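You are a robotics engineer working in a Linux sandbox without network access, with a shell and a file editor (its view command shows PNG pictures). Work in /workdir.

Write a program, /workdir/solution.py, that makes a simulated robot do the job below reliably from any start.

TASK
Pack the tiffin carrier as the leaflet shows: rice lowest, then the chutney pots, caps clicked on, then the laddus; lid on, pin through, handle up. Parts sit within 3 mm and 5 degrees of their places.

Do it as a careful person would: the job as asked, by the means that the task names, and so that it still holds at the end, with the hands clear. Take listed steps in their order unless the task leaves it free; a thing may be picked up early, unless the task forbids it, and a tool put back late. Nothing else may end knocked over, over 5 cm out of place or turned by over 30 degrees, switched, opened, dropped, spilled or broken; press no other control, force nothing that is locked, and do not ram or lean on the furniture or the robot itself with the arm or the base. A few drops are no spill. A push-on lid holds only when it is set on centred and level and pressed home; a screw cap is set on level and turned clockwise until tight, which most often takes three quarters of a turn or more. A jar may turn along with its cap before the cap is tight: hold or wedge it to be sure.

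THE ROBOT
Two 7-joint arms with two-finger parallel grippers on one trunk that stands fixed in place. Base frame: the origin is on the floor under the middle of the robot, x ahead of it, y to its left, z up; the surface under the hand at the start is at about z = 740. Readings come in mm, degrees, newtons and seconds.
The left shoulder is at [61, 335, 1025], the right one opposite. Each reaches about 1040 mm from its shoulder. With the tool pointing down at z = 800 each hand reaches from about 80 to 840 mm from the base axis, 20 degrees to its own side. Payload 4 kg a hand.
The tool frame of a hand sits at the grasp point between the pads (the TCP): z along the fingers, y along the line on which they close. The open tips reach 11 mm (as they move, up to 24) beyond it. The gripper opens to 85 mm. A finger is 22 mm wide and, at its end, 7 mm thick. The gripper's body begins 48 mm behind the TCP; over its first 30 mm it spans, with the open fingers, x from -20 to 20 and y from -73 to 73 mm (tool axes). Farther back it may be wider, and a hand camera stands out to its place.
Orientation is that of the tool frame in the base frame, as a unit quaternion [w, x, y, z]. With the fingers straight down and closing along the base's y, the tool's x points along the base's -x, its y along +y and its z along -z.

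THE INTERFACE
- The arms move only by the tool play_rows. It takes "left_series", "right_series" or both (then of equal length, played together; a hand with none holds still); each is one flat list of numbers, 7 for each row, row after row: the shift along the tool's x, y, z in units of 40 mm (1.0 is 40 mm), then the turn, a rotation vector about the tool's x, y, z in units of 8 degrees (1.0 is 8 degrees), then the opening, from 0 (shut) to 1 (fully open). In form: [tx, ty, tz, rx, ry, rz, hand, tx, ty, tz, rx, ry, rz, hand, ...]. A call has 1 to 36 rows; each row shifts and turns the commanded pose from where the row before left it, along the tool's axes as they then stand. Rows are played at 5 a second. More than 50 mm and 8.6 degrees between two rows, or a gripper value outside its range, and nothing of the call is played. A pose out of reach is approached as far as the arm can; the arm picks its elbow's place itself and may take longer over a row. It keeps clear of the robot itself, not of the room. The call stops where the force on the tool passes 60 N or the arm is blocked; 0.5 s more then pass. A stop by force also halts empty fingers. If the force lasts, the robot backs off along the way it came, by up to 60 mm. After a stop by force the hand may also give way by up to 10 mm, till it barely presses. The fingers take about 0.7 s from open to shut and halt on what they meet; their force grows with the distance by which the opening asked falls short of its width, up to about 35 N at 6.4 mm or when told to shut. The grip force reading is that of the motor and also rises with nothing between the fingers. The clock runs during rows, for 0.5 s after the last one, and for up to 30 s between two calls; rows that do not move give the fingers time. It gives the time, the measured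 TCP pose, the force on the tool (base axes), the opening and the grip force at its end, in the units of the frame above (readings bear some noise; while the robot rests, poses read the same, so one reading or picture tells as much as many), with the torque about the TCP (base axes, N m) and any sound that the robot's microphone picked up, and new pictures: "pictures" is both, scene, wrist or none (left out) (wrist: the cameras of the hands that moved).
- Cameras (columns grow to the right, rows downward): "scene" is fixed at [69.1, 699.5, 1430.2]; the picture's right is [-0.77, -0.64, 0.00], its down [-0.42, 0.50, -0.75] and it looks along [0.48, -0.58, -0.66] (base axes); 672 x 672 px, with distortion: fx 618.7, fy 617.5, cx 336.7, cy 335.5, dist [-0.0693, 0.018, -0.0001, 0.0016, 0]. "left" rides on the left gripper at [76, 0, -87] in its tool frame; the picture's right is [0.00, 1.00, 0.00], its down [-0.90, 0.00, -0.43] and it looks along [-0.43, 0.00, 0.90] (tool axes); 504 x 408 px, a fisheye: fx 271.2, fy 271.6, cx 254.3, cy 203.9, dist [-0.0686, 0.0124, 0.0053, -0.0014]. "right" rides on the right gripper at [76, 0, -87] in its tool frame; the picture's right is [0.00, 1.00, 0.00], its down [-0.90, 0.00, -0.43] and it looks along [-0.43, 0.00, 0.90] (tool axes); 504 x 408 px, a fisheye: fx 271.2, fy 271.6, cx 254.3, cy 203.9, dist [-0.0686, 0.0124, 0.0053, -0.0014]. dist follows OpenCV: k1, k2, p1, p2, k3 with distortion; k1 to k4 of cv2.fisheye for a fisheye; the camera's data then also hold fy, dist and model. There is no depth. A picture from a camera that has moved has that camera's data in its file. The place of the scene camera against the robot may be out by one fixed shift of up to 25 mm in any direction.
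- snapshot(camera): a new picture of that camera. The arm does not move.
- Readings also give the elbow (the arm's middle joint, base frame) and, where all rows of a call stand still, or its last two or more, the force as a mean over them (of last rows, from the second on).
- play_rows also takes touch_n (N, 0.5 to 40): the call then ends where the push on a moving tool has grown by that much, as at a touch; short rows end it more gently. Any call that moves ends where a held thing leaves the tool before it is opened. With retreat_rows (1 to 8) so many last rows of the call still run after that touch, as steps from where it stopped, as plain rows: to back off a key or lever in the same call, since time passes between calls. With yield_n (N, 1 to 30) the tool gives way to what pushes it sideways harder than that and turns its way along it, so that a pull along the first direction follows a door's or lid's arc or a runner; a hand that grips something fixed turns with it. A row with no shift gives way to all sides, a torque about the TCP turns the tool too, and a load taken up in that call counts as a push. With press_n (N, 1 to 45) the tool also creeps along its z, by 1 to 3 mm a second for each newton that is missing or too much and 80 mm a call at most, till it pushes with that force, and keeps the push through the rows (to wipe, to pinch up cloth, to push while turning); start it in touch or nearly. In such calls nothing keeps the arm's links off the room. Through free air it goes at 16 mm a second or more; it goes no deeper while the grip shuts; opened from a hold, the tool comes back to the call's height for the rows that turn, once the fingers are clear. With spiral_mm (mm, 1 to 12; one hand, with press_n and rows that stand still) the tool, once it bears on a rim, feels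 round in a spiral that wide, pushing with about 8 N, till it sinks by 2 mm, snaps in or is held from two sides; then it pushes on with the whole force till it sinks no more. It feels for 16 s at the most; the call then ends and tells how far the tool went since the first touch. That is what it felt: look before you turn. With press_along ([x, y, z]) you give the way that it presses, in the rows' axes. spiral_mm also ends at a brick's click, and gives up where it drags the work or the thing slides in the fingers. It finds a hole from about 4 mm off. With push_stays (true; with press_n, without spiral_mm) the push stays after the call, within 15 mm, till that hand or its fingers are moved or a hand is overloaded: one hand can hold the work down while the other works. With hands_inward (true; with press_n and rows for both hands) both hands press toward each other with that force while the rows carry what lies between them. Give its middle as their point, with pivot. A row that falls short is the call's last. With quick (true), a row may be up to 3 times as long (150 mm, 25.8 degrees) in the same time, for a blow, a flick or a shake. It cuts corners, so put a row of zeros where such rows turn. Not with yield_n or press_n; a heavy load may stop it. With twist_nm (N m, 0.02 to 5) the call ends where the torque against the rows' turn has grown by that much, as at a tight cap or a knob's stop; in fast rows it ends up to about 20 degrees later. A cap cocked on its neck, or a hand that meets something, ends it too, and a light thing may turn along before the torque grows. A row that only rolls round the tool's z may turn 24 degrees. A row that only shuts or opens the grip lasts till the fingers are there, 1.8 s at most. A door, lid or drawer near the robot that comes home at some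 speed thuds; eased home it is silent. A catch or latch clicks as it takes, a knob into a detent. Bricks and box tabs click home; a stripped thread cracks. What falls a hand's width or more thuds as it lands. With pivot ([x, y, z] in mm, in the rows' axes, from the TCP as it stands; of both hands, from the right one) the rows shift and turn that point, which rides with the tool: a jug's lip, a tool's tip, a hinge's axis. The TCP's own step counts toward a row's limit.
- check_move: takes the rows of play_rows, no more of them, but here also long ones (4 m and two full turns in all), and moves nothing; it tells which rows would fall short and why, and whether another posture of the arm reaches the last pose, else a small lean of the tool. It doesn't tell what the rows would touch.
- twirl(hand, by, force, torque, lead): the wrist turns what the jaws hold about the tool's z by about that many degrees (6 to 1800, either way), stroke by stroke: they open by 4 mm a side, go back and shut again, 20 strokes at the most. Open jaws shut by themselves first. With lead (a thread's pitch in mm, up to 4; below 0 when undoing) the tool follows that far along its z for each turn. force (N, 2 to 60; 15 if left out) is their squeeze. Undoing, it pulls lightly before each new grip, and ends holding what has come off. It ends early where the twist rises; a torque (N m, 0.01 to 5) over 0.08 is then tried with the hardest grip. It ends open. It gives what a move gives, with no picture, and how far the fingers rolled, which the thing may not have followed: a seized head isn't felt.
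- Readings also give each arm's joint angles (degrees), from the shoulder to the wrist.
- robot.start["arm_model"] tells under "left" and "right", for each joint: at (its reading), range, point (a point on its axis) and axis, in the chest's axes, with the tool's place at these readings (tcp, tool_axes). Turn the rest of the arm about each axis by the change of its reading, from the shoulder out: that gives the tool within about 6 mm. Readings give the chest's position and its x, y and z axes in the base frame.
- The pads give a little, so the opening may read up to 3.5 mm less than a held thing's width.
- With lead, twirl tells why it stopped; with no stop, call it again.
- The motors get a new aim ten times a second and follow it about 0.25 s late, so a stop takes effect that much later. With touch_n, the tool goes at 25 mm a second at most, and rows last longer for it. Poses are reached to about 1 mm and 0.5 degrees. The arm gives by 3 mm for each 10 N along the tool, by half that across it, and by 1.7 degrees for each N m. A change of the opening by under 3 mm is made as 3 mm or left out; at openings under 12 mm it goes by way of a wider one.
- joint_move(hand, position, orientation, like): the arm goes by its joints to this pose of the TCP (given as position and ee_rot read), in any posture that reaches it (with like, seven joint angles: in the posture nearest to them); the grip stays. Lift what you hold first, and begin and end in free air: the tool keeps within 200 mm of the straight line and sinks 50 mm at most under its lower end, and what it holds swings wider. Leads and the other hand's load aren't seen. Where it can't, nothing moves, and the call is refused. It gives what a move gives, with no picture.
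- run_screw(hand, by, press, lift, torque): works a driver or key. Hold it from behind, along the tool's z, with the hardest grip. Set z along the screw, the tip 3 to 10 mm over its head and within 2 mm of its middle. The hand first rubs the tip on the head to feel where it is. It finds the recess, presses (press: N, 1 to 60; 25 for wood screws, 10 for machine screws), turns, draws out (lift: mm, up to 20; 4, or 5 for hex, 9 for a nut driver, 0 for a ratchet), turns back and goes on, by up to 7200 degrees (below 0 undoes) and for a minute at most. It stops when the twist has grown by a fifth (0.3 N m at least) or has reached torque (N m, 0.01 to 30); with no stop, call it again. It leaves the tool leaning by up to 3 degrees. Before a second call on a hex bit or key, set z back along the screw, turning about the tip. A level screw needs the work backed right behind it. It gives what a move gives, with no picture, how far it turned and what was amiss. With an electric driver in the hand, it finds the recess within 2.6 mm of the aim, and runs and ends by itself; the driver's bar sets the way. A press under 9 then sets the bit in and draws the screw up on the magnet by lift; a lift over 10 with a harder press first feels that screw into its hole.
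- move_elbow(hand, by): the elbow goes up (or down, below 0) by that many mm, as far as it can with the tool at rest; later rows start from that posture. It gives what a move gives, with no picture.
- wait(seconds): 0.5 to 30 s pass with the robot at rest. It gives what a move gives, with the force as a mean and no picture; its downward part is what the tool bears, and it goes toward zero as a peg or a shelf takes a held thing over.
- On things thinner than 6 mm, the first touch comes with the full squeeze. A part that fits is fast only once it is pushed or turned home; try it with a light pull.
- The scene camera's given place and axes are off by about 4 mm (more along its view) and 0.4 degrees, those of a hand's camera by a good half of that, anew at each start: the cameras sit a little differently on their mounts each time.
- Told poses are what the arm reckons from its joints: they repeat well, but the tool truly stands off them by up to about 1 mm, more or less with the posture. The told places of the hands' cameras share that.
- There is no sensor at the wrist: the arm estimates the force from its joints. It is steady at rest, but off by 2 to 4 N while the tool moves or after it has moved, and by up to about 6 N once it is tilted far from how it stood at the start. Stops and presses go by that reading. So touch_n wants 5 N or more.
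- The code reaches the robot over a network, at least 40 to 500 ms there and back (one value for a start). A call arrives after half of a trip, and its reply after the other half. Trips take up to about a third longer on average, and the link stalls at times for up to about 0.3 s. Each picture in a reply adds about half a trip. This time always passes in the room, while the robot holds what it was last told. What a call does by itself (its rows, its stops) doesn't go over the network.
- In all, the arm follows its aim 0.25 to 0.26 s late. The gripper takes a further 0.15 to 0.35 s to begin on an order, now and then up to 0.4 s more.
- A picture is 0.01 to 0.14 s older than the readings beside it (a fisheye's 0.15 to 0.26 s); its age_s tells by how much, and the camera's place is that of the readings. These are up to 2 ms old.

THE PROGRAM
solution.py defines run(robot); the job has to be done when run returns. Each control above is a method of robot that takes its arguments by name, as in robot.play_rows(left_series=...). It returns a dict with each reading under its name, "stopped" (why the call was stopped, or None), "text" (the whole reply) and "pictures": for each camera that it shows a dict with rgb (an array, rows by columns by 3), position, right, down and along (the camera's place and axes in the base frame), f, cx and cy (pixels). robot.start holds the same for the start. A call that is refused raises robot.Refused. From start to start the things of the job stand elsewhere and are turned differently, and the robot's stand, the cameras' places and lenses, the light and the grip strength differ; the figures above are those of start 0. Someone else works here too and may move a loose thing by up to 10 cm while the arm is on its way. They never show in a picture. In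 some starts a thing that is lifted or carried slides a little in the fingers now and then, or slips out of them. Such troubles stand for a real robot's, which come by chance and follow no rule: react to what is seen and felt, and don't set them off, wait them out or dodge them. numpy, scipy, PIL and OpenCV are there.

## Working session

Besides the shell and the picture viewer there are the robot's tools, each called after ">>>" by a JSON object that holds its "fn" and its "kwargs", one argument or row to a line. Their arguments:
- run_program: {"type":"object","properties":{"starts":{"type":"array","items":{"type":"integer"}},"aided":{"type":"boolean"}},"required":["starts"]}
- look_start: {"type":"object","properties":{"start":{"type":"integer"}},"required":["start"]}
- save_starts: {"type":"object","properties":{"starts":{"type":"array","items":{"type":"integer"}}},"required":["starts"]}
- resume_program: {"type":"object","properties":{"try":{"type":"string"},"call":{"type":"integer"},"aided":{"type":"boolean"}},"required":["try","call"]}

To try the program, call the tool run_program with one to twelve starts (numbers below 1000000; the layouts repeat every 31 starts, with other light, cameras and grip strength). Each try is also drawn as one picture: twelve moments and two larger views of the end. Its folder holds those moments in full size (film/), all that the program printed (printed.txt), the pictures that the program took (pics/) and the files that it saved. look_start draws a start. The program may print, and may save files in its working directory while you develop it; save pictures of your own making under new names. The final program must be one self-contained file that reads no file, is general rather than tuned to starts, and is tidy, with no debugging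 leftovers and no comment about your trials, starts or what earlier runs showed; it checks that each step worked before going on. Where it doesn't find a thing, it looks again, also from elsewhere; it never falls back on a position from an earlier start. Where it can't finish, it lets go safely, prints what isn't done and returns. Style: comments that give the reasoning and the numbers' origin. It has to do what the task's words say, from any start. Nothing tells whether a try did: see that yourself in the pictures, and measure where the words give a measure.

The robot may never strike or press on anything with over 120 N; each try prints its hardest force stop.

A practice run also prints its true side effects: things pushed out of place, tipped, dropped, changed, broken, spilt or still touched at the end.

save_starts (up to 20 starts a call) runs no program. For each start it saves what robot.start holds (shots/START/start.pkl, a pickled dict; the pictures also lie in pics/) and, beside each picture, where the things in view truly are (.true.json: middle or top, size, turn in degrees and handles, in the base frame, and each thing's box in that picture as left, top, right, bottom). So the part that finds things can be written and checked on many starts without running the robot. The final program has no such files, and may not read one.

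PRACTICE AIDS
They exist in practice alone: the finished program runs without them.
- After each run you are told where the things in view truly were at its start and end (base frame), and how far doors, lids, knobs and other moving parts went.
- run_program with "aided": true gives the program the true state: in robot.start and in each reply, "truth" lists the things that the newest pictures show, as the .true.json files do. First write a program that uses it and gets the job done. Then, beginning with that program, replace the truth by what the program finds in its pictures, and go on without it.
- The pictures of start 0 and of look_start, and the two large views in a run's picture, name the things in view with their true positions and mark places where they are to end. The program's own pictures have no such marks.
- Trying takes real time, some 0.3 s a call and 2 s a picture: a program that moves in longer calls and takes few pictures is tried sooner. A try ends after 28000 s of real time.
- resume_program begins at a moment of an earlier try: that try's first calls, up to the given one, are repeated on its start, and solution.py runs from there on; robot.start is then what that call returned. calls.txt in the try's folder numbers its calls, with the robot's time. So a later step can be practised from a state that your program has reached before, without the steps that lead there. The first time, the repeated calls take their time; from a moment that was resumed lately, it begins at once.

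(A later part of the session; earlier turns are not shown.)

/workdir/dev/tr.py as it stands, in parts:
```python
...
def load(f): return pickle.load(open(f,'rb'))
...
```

>>> {"fn": "run_program", "kwargs": {
  "starts": [2342,2378,2387,2420,2453,2486]
}}

```text
start 2342: the program ran to its end; ended at 2281 s after 947 calls; force stops 0; side effects: none; picture: runs/076_start2342/film.png
truly, at the start (base frame, mm): tiffin frame middle [482.0, 83.0, 843.0], turned -17.0 degrees; rice tier middle [459.0, 300.0, 767.0], turned -111.0 degrees; tiffin tier middle [717.0, 97.0, 767.0], turned -168.0 degrees; tiffin tier middle [656.0, 384.0, 767.0], turned 114.0 degrees; chutney pot middle [523.0, -50.0, 755.0], turned -90.0 degrees; chutney pot middle [485.0, -346.0, 755.0], turned 149.0 degrees; chutney pot middle [477.0, -161.0, 755.0], turned 49.0 degrees; laddu middle [658.0, 236.0, 759.0], turned 46.0 degrees; laddu middle [581.0, -110.0, 759.0], turned -167.0 degrees; laddu middle [583.0, -342.0, 759.0], turned 39.0 degrees; laddu middle [590.0, -224.0, 759.0], turned 80.0 degrees; tiffin lid middle [461.0, 526.0, 755.0], turned 19.0 degrees; locking pin middle [809.0, -94.0, 746.0], turned 128.0 degrees; blue pot cap middle [439.0, -73.0, 745.0], turned -16.0 degrees; blue pot cap middle [674.0, -364.0, 745.0], turned 173.0 degrees; blue pot cap middle [437.0, -257.0, 745.0], turned 92.0 degrees
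truly, at the end (base frame, mm): tiffin frame middle [464.0, 95.0, 843.0], turned -56.0 degrees; tiffin tier middle [465.0, 96.0, 820.0], turned -160.0 degrees; tiffin tier middle [465.0, 95.0, 870.0], turned 115.0 degrees; tiffin lid middle [465.0, 95.0, 908.0], turned 17.0 degrees; locking pin middle [464.0, 95.0, 927.0], turned -56.0 degrees
the red pot does not come to rest at its height
the right arm was stopped in row 6 (right hand): the held thing left the tool
the pin has slid in the fingers

start 2378: the program ran to its end; ended at 1507 s after 605 calls; force stops 0; side effects: none; picture: runs/076_start2378/film.png
truly, at the start (base frame, mm): tiffin frame middle [559.0, -74.0, 843.0], turned 176.0 degrees; rice tier middle [477.0, 135.0, 767.0], turned -74.0 degrees; tiffin tier middle [657.0, 144.0, 767.0], turned -96.0 degrees; tiffin tier middle [652.0, 329.0, 767.0], turned -83.0 degrees; chutney pot middle [424.0, -48.0, 755.0], turned -117.0 degrees; chutney pot middle [461.0, -562.0, 755.0], turned 169.0 degrees; chutney pot middle [514.0, -402.0, 755.0], turned -105.0 degrees; laddu middle [592.0, -242.0, 759.0], turned -90.0 degrees; laddu middle [740.0, -59.0, 759.0], turned -100.0 degrees; laddu middle [737.0, -132.0, 759.0], turned 105.0 degrees; laddu middle [660.0, -531.0, 759.0], turned 22.0 degrees; tiffin lid middle [474.0, 344.0, 755.0], turned -89.0 degrees; locking pin middle [789.0, -448.0, 757.0], turned -175.0 degrees; blue pot cap middle [487.0, -202.0, 745.0], turned 127.0 degrees; blue pot cap middle [543.0, -567.0, 745.0], turned 63.0 degrees; blue pot cap middle [767.0, -432.0, 746.0], turned -101.0 degrees
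truly, at the end (base frame, mm): tiffin frame middle [570.0, -54.0, 843.0], turned -85.0 degrees; rice tier middle [569.0, -53.0, 770.0], turned -88.0 degrees; tiffin tier middle [571.0, -53.0, 820.0], turned -110.0 degrees; tiffin tier middle [570.0, -54.0, 870.0], turned -86.0 degrees; tiffin lid middle [570.0, -54.0, 908.0], turned -84.0 degrees; locking pin middle [570.0, -54.0, 927.0], turned -84.0 degrees
truly, parts that move: tiffin handle turns from -100 (shut) to 0 (open) degrees: -100 at the start, -100 to -0.1 on the way, -0.1 at the end

start 2387: the program ran to its end; ended at 1494 s after 621 calls; force stops 0; side effects: none; picture: runs/076_start2387/film.png
truly, at the start (base frame, mm): tiffin frame middle [541.0, 25.0, 843.0], turned -68.0 degrees; rice tier middle [484.0, 221.0, 767.0], turned -100.0 degrees; tiffin tier middle [650.0, 235.0, 767.0], turned -90.0 degrees; tiffin tier middle [650.0, 405.0, 767.0], turned -90.0 degrees; chutney pot middle [433.0, -400.0, 755.0], turned -136.0 degrees; chutney pot middle [593.0, -144.0, 755.0], turned 180.0 degrees; chutney pot middle [602.0, -240.0, 755.0], turned -132.0 degrees; laddu middle [423.0, -117.0, 759.0], turned -32.0 degrees; laddu middle [511.0, -195.0, 759.0], turned 76.0 degrees; laddu middle [575.0, -357.0, 759.0], turned 78.0 degrees; laddu middle [503.0, -298.0, 759.0], turned 54.0 degrees; tiffin lid middle [469.0, 425.0, 755.0], turned -46.0 degrees; locking pin middle [832.0, -250.0, 746.0], turned 166.0 degrees; blue pot cap middle [694.0, -82.0, 745.0], turned 152.0 degrees; blue pot cap middle [378.0, 46.0, 745.0], turned 14.0 degrees; blue pot cap middle [426.0, -266.0, 745.0], turned 156.0 degrees
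truly, at the end (base frame, mm): tiffin frame middle [533.0, 49.0, 843.0], turned -68.0 degrees; rice tier middle [535.0, 49.0, 770.0], turned -132.0 degrees; tiffin tier middle [534.0, 49.0, 820.0], turned -68.0 degrees; tiffin tier middle [534.0, 49.0, 870.0], turned -93.0 degrees; tiffin lid middle [534.0, 48.0, 908.0], turned -49.0 degrees; locking pin middle [533.0, 49.0, 927.0], turned -67.0 degrees

start 2420: the program ran to its end; ended at 1533 s after 641 calls; force stops 0; side effects: none; picture: runs/076_start2420/film.png
truly, at the start (base frame, mm): tiffin frame middle [600.0, -42.0, 843.0], turned -93.0 degrees; rice tier middle [452.0, 154.0, 767.0], turned 19.0 degrees; tiffin tier middle [636.0, 127.0, 767.0], turned -94.0 degrees; tiffin tier middle [641.0, 325.0, 767.0], turned -85.0 degrees; chutney pot middle [446.0, -320.0, 755.0], turned 159.0 degrees; chutney pot middle [464.0, -100.0, 755.0], turned -61.0 degrees; chutney pot middle [765.0, -339.0, 755.0], turned -122.0 degrees; laddu middle [511.0, -242.0, 759.0], turned 55.0 degrees; laddu middle [723.0, -107.0, 759.0], turned 5.0 degrees; laddu middle [550.0, -442.0, 759.0], turned 45.0 degrees; laddu middle [493.0, -508.0, 759.0], turned -96.0 degrees; tiffin lid middle [457.0, 351.0, 755.0], turned -72.0 degrees; locking pin middle [794.0, -95.0, 746.0], turned 82.0 degrees; blue pot cap middle [846.0, -43.0, 745.0], turned 117.0 degrees; blue pot cap middle [609.0, -267.0, 745.0], turned 4.0 degrees; blue pot cap middle [446.0, -432.0, 745.0], turned 179.0 degrees
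truly, at the end (base frame, mm): tiffin frame middle [600.0, -42.0, 843.0], turned -83.0 degrees; rice tier middle [600.0, -41.0, 770.0], turned -15.0 degrees; tiffin tier middle [600.0, -40.0, 820.0], turned -93.0 degrees; tiffin tier middle [600.0, -41.0, 870.0], turned -84.0 degrees; tiffin lid middle [599.0, -42.0, 908.0], turned -76.0 degrees; locking pin middle [600.0, -42.0, 927.0], turned -83.0 degrees
truly, parts that move: tiffin handle turns from -100 (shut) to 0 (open) degrees: -100 at the start, -100 to 0 on the way, 0 at the end

start 2453: the program ran to its end; ended at 1621 s after 669 calls; force stops 0; side effects: none; picture: runs/076_start2453/film.png
truly, at the start (base frame, mm): tiffin frame middle [470.0, 34.0, 843.0], turned -100.0 degrees; rice tier middle [477.0, 229.0, 767.0], turned -76.0 degrees; tiffin tier middle [673.0, 128.0, 767.0], turned 12.0 degrees; tiffin tier middle [698.0, 347.0, 767.0], turned -68.0 degrees; chutney pot middle [469.0, -220.0, 755.0], turned -3.0 degrees; chutney pot middle [709.0, -442.0, 755.0], turned -41.0 degrees; chutney pot middle [432.0, -295.0, 755.0], turned -49.0 degrees; laddu middle [445.0, -134.0, 759.0], turned 54.0 degrees; laddu middle [541.0, -92.0, 759.0], turned -83.0 degrees; laddu middle [529.0, -364.0, 759.0], turned 43.0 degrees; laddu middle [614.0, -518.0, 759.0], turned -5.0 degrees; tiffin lid middle [470.0, 464.0, 755.0], turned -51.0 degrees; locking pin middle [807.0, -122.0, 746.0], turned -153.0 degrees; blue pot cap middle [729.0, -110.0, 745.0], turned 44.0 degrees; blue pot cap middle [519.0, -477.0, 745.0], turned 29.0 degrees; blue pot cap middle [762.0, -270.0, 745.0], turned -118.0 degrees
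truly, at the end (base frame, mm): tiffin frame middle [465.0, 36.0, 843.0], turned -71.0 degrees; rice tier middle [466.0, 36.0, 770.0], turned -88.0 degrees; tiffin tier middle [466.0, 35.0, 820.0], turned 65.0 degrees; tiffin tier middle [465.0, 35.0, 870.0], turned -76.0 degrees; tiffin lid middle [466.0, 36.0, 908.0], turned -57.0 degrees; locking pin middle [465.0, 36.0, 927.0], turned -71.0 degrees
the cap is no longer where it was

start 2486: the program ran to its end; ended at 2333 s after 969 calls; force stops 0; side effects: none; picture: runs/076_start2486/film.png
truly, at the start (base frame, mm): tiffin frame middle [677.0, 53.0, 843.0], turned -26.0 degrees; rice tier middle [473.0, 264.0, 767.0], turned -85.0 degrees; tiffin tier middle [658.0, 260.0, 767.0], turned -95.0 degrees; tiffin tier middle [666.0, 467.0, 767.0], turned 124.0 degrees; chutney pot middle [436.0, 130.0, 755.0], turned -18.0 degrees; chutney pot middle [419.0, -170.0, 755.0], turned -143.0 degrees; chutney pot middle [602.0, -201.0, 755.0], turned -107.0 degrees; laddu middle [825.0, -80.0, 759.0], turned 94.0 degrees; laddu middle [515.0, 111.0, 759.0], turned -149.0 degrees; laddu middle [443.0, -10.0, 759.0], turned 136.0 degrees; laddu middle [657.0, -307.0, 759.0], turned 162.0 degrees; tiffin lid middle [463.0, 512.0, 755.0], turned 95.0 degrees; locking pin middle [763.0, -231.0, 746.0], turned 75.0 degrees; blue pot cap middle [431.0, -326.0, 745.0], turned 159.0 degrees; blue pot cap middle [538.0, -305.0, 745.0], turned 124.0 degrees; blue pot cap middle [632.0, -407.0, 745.0], turned -102.0 degrees
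truly, at the end (base frame, mm): tiffin frame middle [615.0, -9.0, 843.0], turned -76.0 degrees; rice tier middle [615.0, -9.0, 770.0], turned -14.0 degrees; tiffin tier middle [615.0, -9.0, 870.0], turned -98.0 degrees; tiffin tier middle [615.0, -8.0, 820.0], turned 118.0 degrees; tiffin lid middle [615.0, -9.0, 908.0], turned 96.0 degrees; locking pin middle [614.0, -8.0, 927.0], turned -76.0 degrees
the rice tier has slid in the fingers
the right arm was stopped in row 6 (right hand): the held thing left the tool
the left arm was stopped in row 6 (left hand): the held thing left the tool
the left arm was stopped in row 6 (left hand): the held thing left the tool
the white pot has slid in the fingers
the right arm was stopped in row 8 (right hand): the held thing left the tool
```

```bash
cd /workdir/dev; cat ends.py | head -40; python3 ends.py 076; for d in ../runs/076_*; do echo $d; cat $d/printed.txt | tail -8; done; cat end_more.json | tail -c 600
```

```text
import sys,glob,re,numpy as np,cv2
rows=[]
for run in sorted(glob.glob(f'/workdir/runs/{sys.argv[1]}_start*')):
    fs=sorted((f for f in glob.glob(run+'/pics/*.png') if 'scene' not in f),key=lambda f:int(re.findall(r'(\d+)_[a-z]+\.png',f)[0]))
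    a=cv2.imread(fs[-1])[20:380,72:432]; film=cv2.imread(run+'/film.png'); b=cv2.resize(film[600:1000,120:520],(360,360))
    a=a.copy(); cv2.putText(a,run.split('start')[-1],(5,20),0,0.7,(0,0,255),2); rows.append(np.vstack([a,b]))
m=np.hstack(rows); cv2.imwrite('/workdir/v/m.png',cv2.resize(m,None,fx=0.75,fy=0.75,interpolation=cv2.INTER_AREA))
../runs/076_start2342
the red pot does not come to rest at its height
the right arm was stopped in row 6 (right hand): the held thing left the tool
the pin has slid in the fingers
../runs/076_start2378
../runs/076_start2387
../runs/076_start2420
../runs/076_start2453
the cap is no longer where it was
../runs/076_start2486
the rice tier has slid in the fingers
the right arm was stopped in row 6 (right hand): the held thing left the tool
the left arm was stopped in row 6 (left hand): the held thing left the tool
the left arm was stopped in row 6 (left hand): the held thing left the tool
the white pot has slid in the fingers
the right arm was stopped in row 8 (right hand): the held thing left the tool
{"037_start14": [527.0, 111.0, -74.0], "037_start16": [511.0, 51.0, -70.0], "037_start17": [478.0, 94.0, -57.0], "037_start21": [629.0, -40.0, -86.0], "037_start25": [496.0, -505.0, 96.0], "037_start29": [467.0, 99.0, -53.0], "1961": [557, 80, -67], "1993": [595, 5, -72], "2025": [508, -431, 116], "2057": [572, 65, -69], "2089": [602, 20, -72], "2121": [556, -39, -81], "2153": [527, 110, -75], "2185": [597, -112, -88], "2218": [465, 97, -56], "2254": [568, -54, -84], "2289": [556, -85, -84], "2324": [599, 3, -80]}
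```

View /workdir/v/m.png

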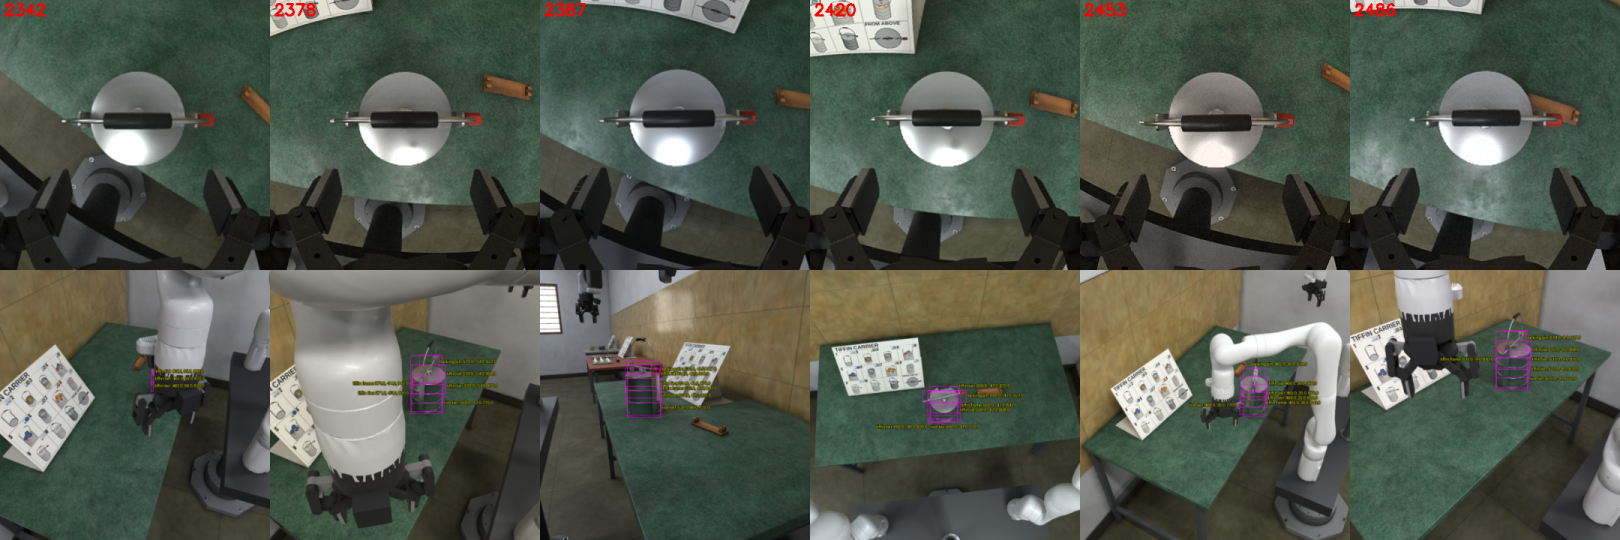

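```bash
cd /workdir/dev; python3 - <<'E'
import json
d=json.load(open('end_more.json'))
d.update({'2342':[464,95,-56],'2378':[570,-54,-85],'2387':[533,49,-68],'2420':[600,-42,-83],'2453':[465,36,-71],'2486':[615,-9,-76]})
json.dump(d,open('end_more.json','w'))
E
python3 inner.py 076
```

```text
2342  | caps pic 520_right 1.1 0.2 1.2 | laddus pic  832_left 0.4 0.2 0.6 1.4
2378  | caps pic 412_right 1.2 0.4 1.6 | laddus pic 568_right 0.8 0.8 1.1 1.0
2387  cap: none laddu: none
2420  | caps pic 457_right 0.7 1.5 1.2 | laddus pic 593_right 0.8 1.0 1.7 1.8
2453  | caps pic  483_left 1.8 2.5 0.8 | laddus pic  609_left 1.1 1.1 1.2 1.1
2486  | caps pic 707_right 0.5 1.3 0.4 | laddus pic  871_left 0.4 1.5 1.2 0.8
```

View /workdir/v/m.png

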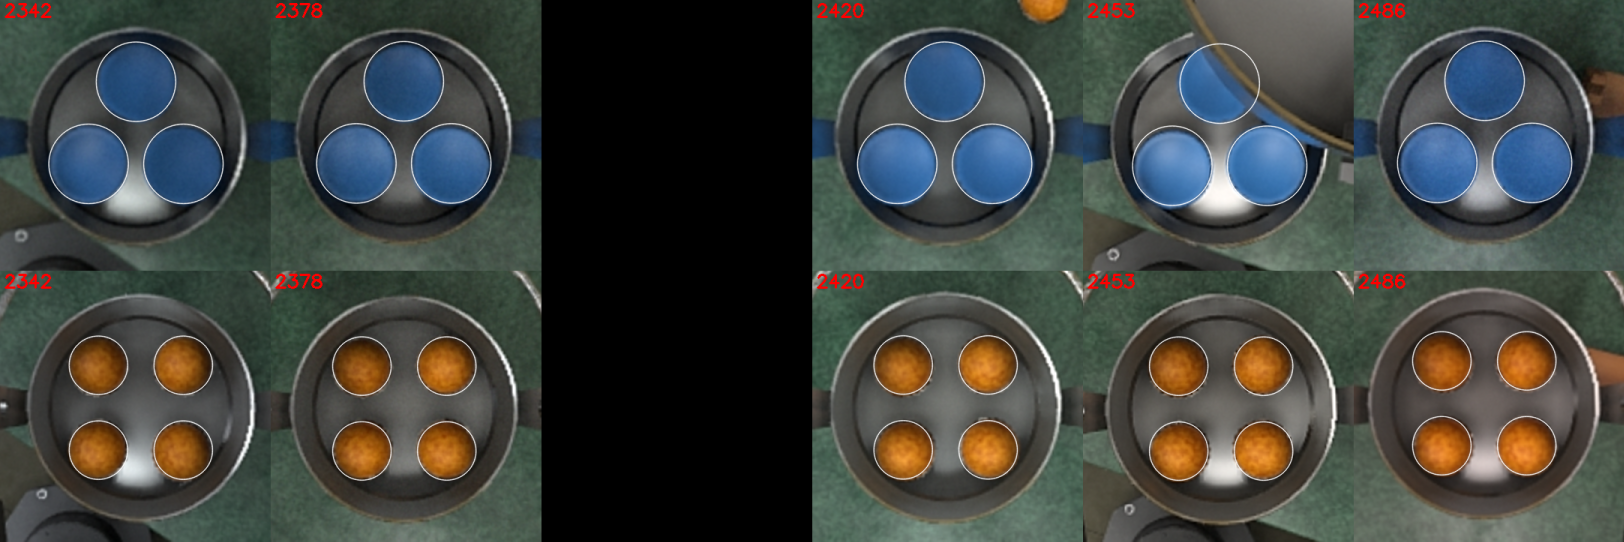

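```bash
cd /workdir/dev; cat inner.py; ls ../runs/076_start2387/pics | wc -l; ls ../runs/076_start2387/pics/*.png | xargs -n1 basename | tr '\n' ' '
```

```text
# independent check of caps and laddus from the last overview pictures of unaided runs
import json,glob,re,sys,numpy as np,cv2
from scipy.ndimage import map_coordinates,gaussian_filter
from scipy.optimize import minimize
END={'939':(595,6,-72),'972':(571,66,-69),'1004':(582,34,-83),'1037':(522,108,-76),'1070':(509,50,-69),'1102':(510,110,-66),
     '1135':(513,-11,-70),'1167':(512,126,-72),'1199':(629,-39,-86),'1232':(567,49,-81),'1264':(569,51,-82),'1296':(494,-503,97)}
try: END.update(json.load(open('end_more.json')))
except FileNotFoundError: pass
def proj(j,P):
    c=(P-j['position'])@np.array([j['right'],j['down'],j['along']]).T
    r=np.hypot(c[...,0],c[...,1]); t=np.arctan2(r,c[...,2]); k=j['dist']; td=t*(1+k[0]*t**2+k[1]*t**4+k[2]*t**6+k[3]*t**8)
    s=td/np.maximum(r,1e-9); return j['cx']+j['f']*c[...,0]*s,j['cy']+j['fy']*c[...,1]*s
S=0.5;N=361
def ortho(im,j,c,yaw,z):
    a=np.radians(yaw); g=(np.arange(N)-N//2)*S; x,y=np.meshgrid(g,-g)
    P=np.dstack([c[0]+x*np.cos(a)-y*np.sin(a),c[1]+x*np.sin(a)+y*np.cos(a),0*x+z]); u,v=proj(j,P)
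    return cv2.remap(im,u.astype('f4'),v.astype('f4'),cv2.INTER_CUBIC)
def mask(o,what):
    b,g,r=(o.astype('f4')+4).transpose(2,0,1)
    return (b/g>1.3)&(b/r>1.8) if what=='cap' else (r/g>1.35)&(g/b>1.7)
def circle(G,p0,r,span):
    th=np.radians(np.arange(0,360,3)); gy,gx=G; best=None
    for dx in np.arange(-span,span+.1,.25):
        for dy in np.arange(-span,span+.1,.25):
            u=N//2+(p0[0]+dx+r*np.cos(th))/S; v=N//2-(p0[1]+dy+r*np.sin(th))/S
            e=np.sqrt(np.abs(map_coordinates(gx,[v,u],order=1)*np.cos(th)-map_coordinates(gy,[v,u],order=1)*np.sin(th))).mean()
            if best is None or e>best[0]: best=(e,p0[0]+dx,p0[1]+dy)
    return np.array(best[1:])
def concentric(L,r0,r1):
    th=np.radians(np.arange(0,360,3))[:,None]; r=np.arange(r0,r1,.5)[None]
    def cost(c):
        p=map_coordinates(L,[N//2-(c[1]+r*np.sin(th))/S,N//2+(c[0]+r*np.cos(th))/S],order=1)
        d=np.diff(p,axis=1); d/=np.linalg.norm(d,axis=1,keepdims=True)+.02
        return -(d.mean(0)**2).sum()
    g=min(((a,b) for a in np.arange(-7,7.1,1) for b in np.arange(-7,7.1,1)),key=cost)
    return minimize(cost,g,method='Nelder-Mead',options=dict(initial_simplex=np.add(g,[(0,0),(.5,0),(0,.5)]))).x
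tiles=[]
for d in sum((sorted(glob.glob(f'/workdir/runs/{n}_*')) for n in sys.argv[1:]),[]):
    st=d.split('start')[-1]; x,y,yaw=END[d.split('/')[-1] if d.split('/')[-1] in END else st]; out=st.ljust(5); col=[]
    fs=sorted((f for f in glob.glob(d+'/pics/*.json') if 'scene' not in f),key=lambda f:-int(re.findall(r'(\d+)_[a-z]+\.json',f)[0]))
    for what,z,zr,r,rad,slots in (('cap',832,847,36.5,26.5,(90,210,330)),('laddu',871,897,40,19.5,(45,135,225,315))):
        for f in fs:
            j=json.load(open(f)); p=j['position']
            if p[2]<1116 or np.hypot(p[0]-x,p[1]-y)>22 or j['along'][2]>-0.95: continue
            im=cv2.imread(f[:-4]+'png')
            if np.median(im[300:330,200:300].astype(int)@(-1,2,-1))<-99: continue
            o=ortho(im,j,(x,y),yaw,z); m=mask(o,what)
            P=[r*np.array([np.cos(np.radians(s)),np.sin(np.radians(s))]) for s in slots]
            if all(m[int(N//2-q[1]/S)-14:int(N//2-q[1]/S)+14,int(N//2+q[0]/S)-14:int(N//2+q[0]/S)+14].mean()>0.6 for q in P): break
        else: out+=f' {what}: none'; col.append(np.zeros((N,N,3),'u1')); continue
        R=ortho(im,j,(x,y),yaw,zr-48).mean(2); c=concentric(gaussian_filter(np.log(R+10),1),*((58,66) if what=='cap' else (55,66)))
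        b_,g_,r_=o.astype('f4').transpose(2,0,1); G=np.gradient(gaussian_filter((b_-r_) if what=='cap' else (r_-b_),2)); e=[circle(G,c+q,rad,6)-c-q for q in P]
        out+=f" | {what}s pic{f.split('/')[-1][:-5]:>10} "+' '.join(f'{np.hypot(*v):.1f}' for v in e)
        o=np.ascontiguousarray(o)
        for q in P: cv2.circle(o,tuple(int(16*v) for v in (N//2+(c+q)[0]/S,N//2-(c+q)[1]/S)),int(16*rad/S),(255,255,255),1,cv2.LINE_AA,4)
        cv2.putText(o,st,(5,22),0,0.8,(0,0,255),2); col.append(o)
    print(out); tiles.append(np.vstack(col))
while len(tiles)%6: tiles.append(0*tiles[0])
m=np.vstack([np.hstack(tiles[i:i+6]) for i in range(0,len(tiles),6)]); cv2.imwrite('/workdir/v/m.png',cv2.resize(m,None,fx=.75,fy=.75,interpolation=cv2.INTER_AREA))
312
000_left.png 000_right.png 000_scene.png 008_left.png 011_left.png 013_left.png 016_left.png 018_left.png 022_left.png 027_right.png 030_right.png 032_right.png 035_right.png 037_right.png 041_right.png 046_right.png 049_right.png 052_right.png 060_left.png 065_left.png 068_left.png 075_right.png 080_right.png 082_right.png 084_right.png 088_right.png 093_right.png 101_right.png 115_right.png 117_right.png 122_right.png 124_right.png 126_right.png 130_right.png 133_right.png 141_right.png 153_right.png 166_right.png 168_right.png 173_right.png 175_right.png 177_right.png 180_right.png 184_right.png 191_right.png 193_right.png 198_right.png 200_right.png 202_right.png 205_right.png 209_right.png 216_right.png 220_right.png 224_right.png 226_right.png 228_right.png 232_right.png 235_right.png 242_right.png 247_left.png 251_left.png 254_left.png 256_left.png 261_left.png 264_left.png 282_left.png 287_right.png 291_right.png 293_right.png 295_right.png 299_right.png 303_right.png 316_right.png 320_right.png 324_right.png 326_right.png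 328_right.png 331_right.png 334_right.png 352_right.png 365_right.png 369_left.png 374_left.png 376_left.png 378_left.png 381_left.png 384_left.png 391_left.png 403_left.png 414_left.png 426_left.png 431_right.png 436_right.png 438_right.png 442_right.png 445_right.png 448_right.png 454_right.png 457_right.png 462_right.png 464_right.png 466_right.png 469_right.png 472_right.png 478_right.png 480_right.png 484_right.png 486_right.png 491_right.png 494_right.png 497_right.png 503_right.png 516_right.png 528_right.png 531_right.png 535_right.png 537_right.png 539_right.png 543_right.png 546_right.png 552_right.png 556_left.png 560_left.png 562_left.png 564_left.png 567_left.png 571_left.png 578_left.png 582_right.png 586_right.png 588_right.png 590_right.png 593_right.png 599_right.png 605_right.png 607_right.png 611_right.png 613_right.png 615_right.png 618_right.png 622_right.png 624_right.png 628_right.png 632_right.png 634_right.png 637_right.png 641_right.png 643_right.png 645_right.png 647_right.png 649_right.png 651_right.png 656_right.png 660_left.png 671_left.png 675_right.png 
```

```bash
cd /workdir/dev; python3 - <<'E'
import json,glob,re
fs=sorted((f for f in glob.glob('/workdir/runs/076_start2387/pics/*.json') if 'scene' not in f),key=lambda f:int(re.findall(r'(\d+)_[a-z]+\.json',f)[0]))
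for f in fs:
    j=json.load(open(f)); p=j['position']
    if p[2]>1100 and j['along'][2]<-0.95 and abs(p[0]-535)<70 and abs(p[1]-40)<70: print(f.split('/')[-1],[round(v) for v in p],round(j['along'][2],3))
E
```

```text
101_right.json [541, 26, 1128] -0.996
115_right.json [542, 26, 1128] -0.996
130_right.json [543, 26, 1124] -0.984
141_right.json [542, 28, 1128] -0.995
153_right.json [543, 27, 1128] -0.995
166_right.json [542, 27, 1129] -0.996
180_right.json [543, 26, 1126] -0.984
191_right.json [542, 27, 1128] -0.995
205_right.json [542, 25, 1124] -0.983
216_right.json [542, 28, 1128] -0.995
232_right.json [504, -5, 1124] -0.983
242_right.json [543, 27, 1128] -0.995
282_left.json [541, 26, 1128] -0.996
299_right.json [540, 24, 1125] -0.984
316_right.json [542, 27, 1129] -0.996
331_right.json [504, -6, 1124] -0.983
352_right.json [542, 28, 1128] -0.995
365_right.json [543, 27, 1128] -0.995
381_left.json [525, 40, 1124] -0.983
391_left.json [542, 26, 1128] -0.996
403_left.json [540, 26, 1128] -0.995
414_left.json [541, 25, 1128] -0.996
426_left.json [541, 25, 1128] -0.995
445_right.json [540, 25, 1128] -0.996
454_right.json [542, 26, 1129] -0.996
469_right.json [542, 25, 1128] -0.996
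478_right.json [542, 27, 1129] -0.996
494_right.json [522, 12, 1129] -0.995
503_right.json [542, 28, 1129] -0.996
516_right.json [542, 27, 1128] -0.995
528_right.json [543, 27, 1128] -0.995
552_right.json [541, 27, 1128] -0.995
578_left.json [540, 25, 1128] -0.996
605_right.json [540, 25, 1129] -0.996
656_right.json [534, 48, 1129] -0.995
660_left.json [534, 48, 1194] -0.995
671_left.json [533, 47, 1192] -0.995
675_right.json [535, 48, 1194] -0.996
```

View /workdir/runs/076_start2387/film.png

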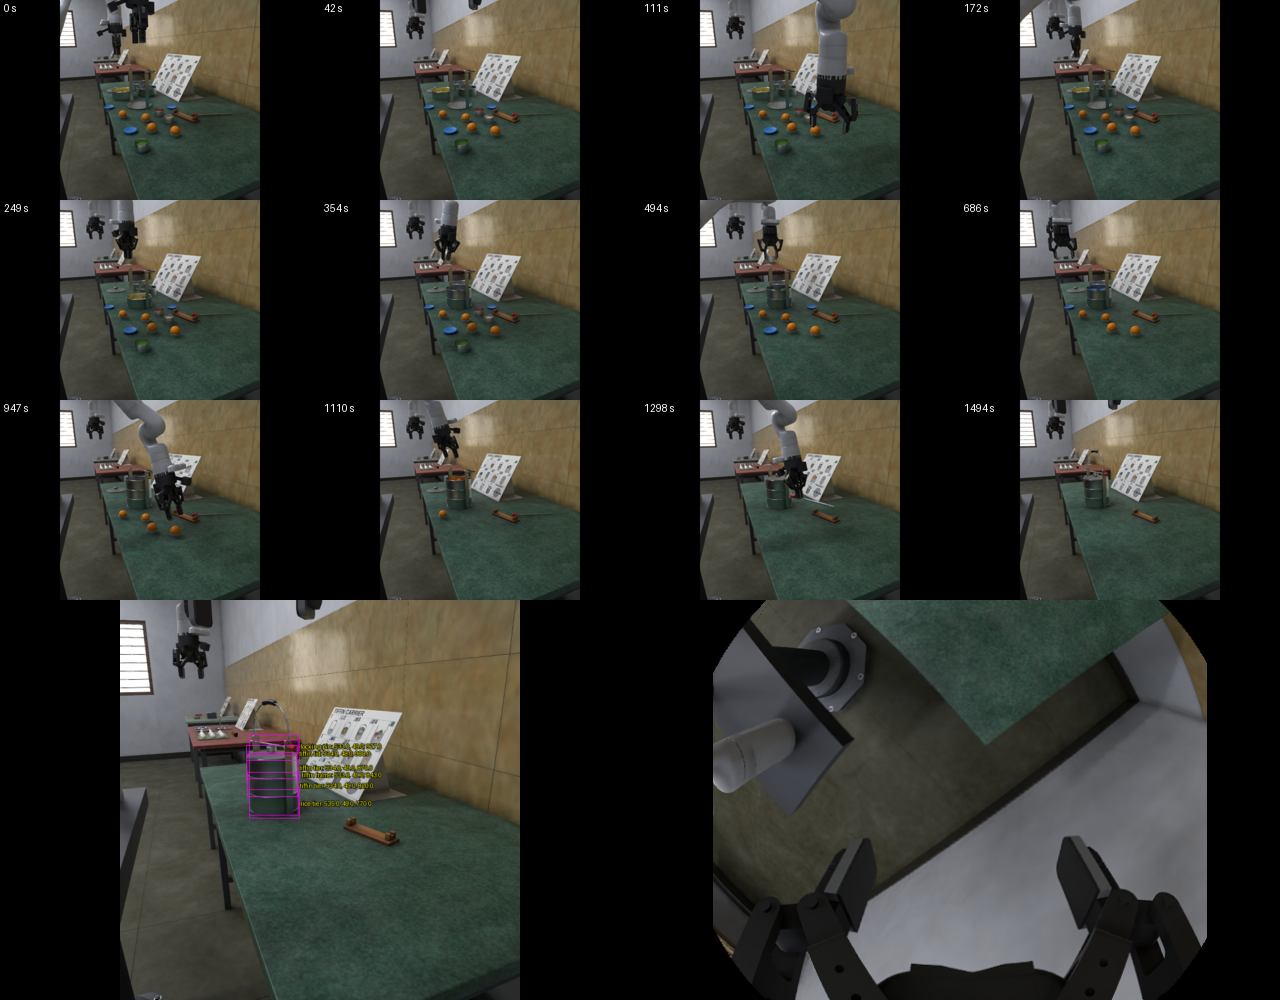

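```bash
cd /workdir/dev; python3 - <<'E'
import json
d=json.load(open('end_more.json'))
d['2387']=[541,26,-68]
json.dump(d,open('end_more.json','w'))
E
python3 inner.py 076 | grep 2387; cat pl.py; tail -60 ../runs/076_start2387/calls.txt | cut -c1-220
```

```text
2387  | caps pic 365_right 0.5 1.7 1.6 | laddus pic 552_right 1.0 1.5 2.0 2.5
import json,glob,re,sys,numpy as np
run=sys.argv[1]; a,b=(int(sys.argv[2]),int(sys.argv[3])) if len(sys.argv)>2 else (0,9999)
fs=sorted((f for f in glob.glob(f'/workdir/runs/{run}/pics/*.json') if 'scene' not in f),key=lambda f:int(re.findall(r'(\d+)_[a-z]+\.json',f)[0]))
rows=[(int(re.findall(r'(\d+)_[a-z]+\.json',f)[0]),f.split('_')[-1][0],np.round(json.load(open(f))['position']).astype(int)) for f in fs]
if len(sys.argv)>2: print(' | '.join(f'{n}{h} {p[0]},{p[1]},{p[2]}' for n,h,p in rows if a<=n<=b))
else:
    last=-99
    for i,(n,h,p) in enumerate(rows):
        if h=='l' and p[2]>1140 and p[1]>450 and n-last>25: print('survey at',n,'after',[r[0] for r in rows[max(i-6,0):i]]); last=n
562 1347.0 s play_rows
563 1353.8 s play_rows
564 1353.8 s snapshot
565 1358.4 s play_rows
566 1361.4 s play_rows
567 1363.1 s play_rows
568 1363.2 s snapshot
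569 1366.0 s play_rows
570 1366.0 s snapshot
571 1367.6 s play_rows
572 1372.4 s play_rows
573 1372.4 s snapshot
574 1376.9 s play_rows
575 1379.8 s play_rows
576 1381.6 s play_rows
577 1381.6 s snapshot
578 1384.4 s play_rows
579 1384.5 s snapshot
580 1385.9 s play_rows
581 1390.7 s play_rows
582 1390.7 s snapshot
583 1395.1 s play_rows
584 1398.2 s play_rows
585 1400.0 s play_rows
586 1400.0 s snapshot
587 1402.9 s play_rows
588 1402.9 s snapshot
589 1405.1 s play_rows
590 1405.2 s snapshot
591 1410.6 s play_rows
592 1410.6 s snapshot
593 1413.5 s play_rows
594 1413.5 s snapshot
595 1415.7 s play_rows
596 1415.8 s snapshot
597 1417.6 s play_rows
598 1419.1 s play_rows
599 1420.7 s play_rows
600 1425.2 s play_rows
601 1425.3 s snapshot
602 1428.5 s play_rows
603 1434.5 s joint_move
604 1439.1 s play_rows
605 1439.2 s snapshot
606 1445.0 s play_rows
607 1447.8 s play_rows
608 1449.3 s play_rows
609 1455.3 s play_rows
610 1457.8 s play_rows
611 1461.9 s play_rows
612 1463.5 s play_rows
613 1464.6 s play_rows
614 1468.6 s play_rows
615 1468.6 s snapshot
616 1471.2 s play_rows
617 1479.4 s joint_move
618 1484.3 s play_rows
619 1484.4 s snapshot
620 1487.2 s play_rows
621 1493.7 s joint_move
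```

```bash
cd /workdir; grep -n "def " solution.py | sed -n '1,400p' | grep -n -i "pin\|handle\|thread" 
```

```text
80:716:def handle_line(degrees, raised):
81:722:def handle_outline(raised):
83:733:def pin_outline():
121:1010:    def find_handle(self, view):
122:1019:    def tipping(self, view):
124:1047:    def lying(p, yaw, slope=PIN_SLOPE, z=PIN_HEAD):
147:1251:def pin_hold(pin, along, yaw, lean, roll=0):
154:1365:def handle_grasp(frame_pose, R, raised):
155:1370:def handle_ways(arms, frame_pose):
183:1621:    def way_down(self, pin):
223:2035:    def thread(self, fitting):
252:2344:    def lay_pin_flat(self, pin):
253:2349:    def free_pin(self):
261:2452:    def swing_handle(self, goal):
```

```bash
cd /workdir; sed -n 1985,2135p solution.py
```

```text
            self.shift_to(start.moved(flat(off + frame.pose.R @ (self.aim - self.seen))))
        finally:
            self.let_go()
            self.rise()

    @property
    def clicked(self):
        return self.arm.rig.clicks > self.heard

    def press(self):
        """Pushes straight down, harder and harder, until the cap clicks or the fingers slide down over it."""
        arm, level = self.arm, self.arm.pose.p[2]
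        # The arm gives twice as much along the tool as across it: this way of creeping pushes straight down.
        along, resting = unit((-Z @ arm.pose.R) * (0.5, 0.5, 1)), arm.read("force")[2]
        for force in (12, 20, 26, 32, 38, 45):
            if not self.clicked and arm.pose.p[2] > level - 5:
                arm.play([], still=8, press_n=force, press_along=[float(v) for v in along])
        for _ in range(4):  # the arm's springing, 0.3 mm for each newton, is taken back the way it came
            push = arm.read("force")[2] - resting
            if push > 3:
                arm.move(arm.pose.moved(-(0.3 * push + 0.8) * arm.pose.R @ along), step=4, still=2)

    def press_with_tips(self, held):
        """Lets the cap go, presses its middle with the lowest edge of the shut fingers, and takes it again."""
        arm, across = self.arm, held.R[:, 0]
        middle = held.out(self.in_hand.out(self.thing.kind.height * Z))
        tips = tips_at(middle + PAD * np.sign(across[2]) * across, held.R, 0)
        arm.grip(self.hold.release)
        arm.move(held.moved(25 * Z), step=10)
        arm.grip(0)
        arm.move(tips.moved(8 * Z), step=5, still=2)
        if arm.feel(tips.moved(-12 * Z), 2):
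            self.press()
        arm.move(tips.moved(8 * Z), held.moved(25 * Z), step=5)
        arm.grip(self.hold.release)
        self.lower([held])
        self.squeeze()

    def click(self, goal):
        """Presses the cap until it clicks. That drags the pot aside by some 3 mm, so it is then put at the goal."""
        level = self.arm.pose.p[2]
        with suppress(Trouble):  # once it has clicked, the cap must be let go whatever happens
            self.press()
            if not self.clicked:  # a weak grip bears only 20 N, which is less than some caps take
                self.press_with_tips(self.arm.pose.lifted_to(level))
            if self.clicked:
                self.shift_to(goal)
        if not self.clicked:
            raise Trouble("the cap does not click")

    def thread(self, fitting):
        """Pushes the pin through both uprights."""
        arm, frame, place = self.arm, self.scene.frame, fitting.place

        def goal(tip, z=HOLE_Z):
            return frame.pose @ Pose((tip + PIN_TIP, 0, z), place.R) @ self.in_hand.inverse()

        def strain():
            view = self.look()
            self.check_hold(view)
            return np.array([arm.read("force") @ frame.pose.R[:, 0], frame.tipping(view)])

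        def goes_to(tip, free):
            """A pin that misses a hole tips the carrier by 2 degrees, with 3 to 5 N. One sign alone may be noise."""
            now = arm.pose.out(self.in_hand.out(PIN_TIP * X))
            arm.move(arm.pose.moved(frame.pose.out((tip, 0, HOLE_Z)) - now), step=3, still=3)
            return (strain() - free) @ (1, 1.5) < 4.5

        def passes(hole):
            arm.move(goal(hole + 7), step=6, still=3)
            free = strain()
            return goes_to(hole - 12, free) and goes_to(hole - 22, free)

        for down, aside in PIN_SEARCH:
            self.in_hand = self.taken
            self.sight_frame(place.R @ self.in_hand.R.T)
            # A pin that has drooped in the fingers is turned back by bearing its end on the upright's top.
            arm.travel(*self.way_up(goal(UPRIGHT_X - 30, FRAME_TOP + 1))[::-1], top=self.top)
            arm.move(*(goal(UPRIGHT_X + tip, FRAME_TOP + 10) for tip in (-30, 14)), goal(UPRIGHT_X + 14), step=10)
            self.in_hand = self.taken @ Pose(0 * X, turn((0, down, aside), np.degrees(1 / PIN_TIP)))
            try:
                if passes(UPRIGHT_X) and passes(-UPRIGHT_X):
                    arm.move(goal(place.p[0] - PIN_TIP), step=4, still=2)
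                    self.let_go()
                    return arm.move(arm.pose.moved(-50 * arm.pose.R[:, 2]), step=15)
            finally:
                if self.in_hand is not None:
                    arm.move(goal(UPRIGHT_X + 14), step=8)
        raise Trouble("the pin does not find its holes")


# --------------------------------------------------------------------- job

# Bearing, distance, roll and lean of the views over the table; the rolled ones help to calibrate.
SURVEY = ((22, 380, 0, -20), (22, 600, 0, -20), (-18, 600, 0, -20), (-18, 380, 0, -20), (0, 500, 100, 0), (0, 500, -100, 0))


class Job:
    def __init__(self, robot):
        self.rig = Rig(robot)
        self.arms = list(self.rig.arms)
        self.scene = self.carry = self.active = None
        self.packed = {}           # the carry of each step that is done, by the step's number
        self.offset = np.zeros(3)  # how far the top tier stands off the frame's middle
        self.surveys, self.setbacks, self.finished = 0, 0, False

    @property
    def todo(self):
        return [number for number in range(len(STEPS)) if number not in self.packed]

    def missing(self):
        return Counter(STEPS[number].name for number in self.todo) - Counter(thing.name for thing in self.scene.loose)

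    def missing_small(self):
        return [name for name in self.missing() if name.split()[-1] in Fallen.SHAPES]

    def book(self, carry, done=True):
        """Counts a step as done, or as no longer done."""
        if done:
            self.packed[carry.number] = carry
        else:
            del self.packed[carry.number]
        self.scene.frame.stack(sum(c.thing.is_big for c in self.packed.values()), self.scene.frame.raised)

    def uppermost(self):
        """The carries of the packed things that a hand can get at."""
        layer = {}
        for number, carry in sorted(self.packed.items()):
            # A tier or the lid hides all that came before, and the hand can't get at it under what comes after.
            layer = {slot: c for slot, c in layer.items() if not (c.thing.is_big or carry.thing.is_big)}
            layer[round(heading(STEPS[number].place))] = carry
        return list(layer.values())

    def arm_near(self, p):
        return min(self.arms, key=lambda arm: apart(arm.shoulder, p))

    def use(self, arm):
        """Only one arm is over the table at a time; with None, neither is."""
        if self.active not in (None, arm):
            self.active.park()
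        self.active = arm
        return arm

    def sweep(self, arm, stations, skew):
        views = []
        for bearing, far, roll, lean in stations:
            pose = arm.station((bearing + skew) * arm.side, far + 2 * skew, arm.cruise + 20, roll * arm.side, lean)
            self.use(arm).travel(arm.drawn_in(pose), opening=FULL_OPENING)
            views.append(arm.look())
        return views
```

```bash
cd /workdir/dev; python3 pl.py 076_start2387 600 680; cat mp.py; python3 mp.py 076_start2387 622 624 628 632 634 637 641 643 645 647 649 651
```

```text
605r 540,25,1129 | 607r 483,-98,1088 | 611r 482,-98,866 | 613r 482,-98,806 | 615r 482,-98,807 | 618r 542,26,1085 | 622r 697,-345,985 | 624r 690,-327,985 | 628r 544,27,1085 | 632r 688,-334,985 | 634r 682,-317,986 | 637r 539,38,1087 | 641r 689,-320,985 | 643r 683,-303,984 | 645r 679,-293,985 | 647r 632,-186,983 | 649r 624,-169,984 | 651r 620,-160,984 | 656r 534,48,1129 | 660l 534,48,1194 | 671l 533,47,1192 | 675r 535,48,1194
import sys,glob,numpy as np,cv2
run=sys.argv[1]; ims=[]
for n in sys.argv[2:]:
    f=[f for f in glob.glob(f'/workdir/runs/{run}/pics/{int(n):03d}_*.png') if 'scene' not in f][0]
    im=cv2.imread(f); cv2.putText(im,n,(5,20),0,0.7,(0,0,255),2); ims.append(im)
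while len(ims)%3: ims.append(0*ims[0])
cv2.imwrite('/workdir/v/m.png',np.vstack([np.hstack(ims[i:i+3]) for i in range(0,len(ims),3)]))
```

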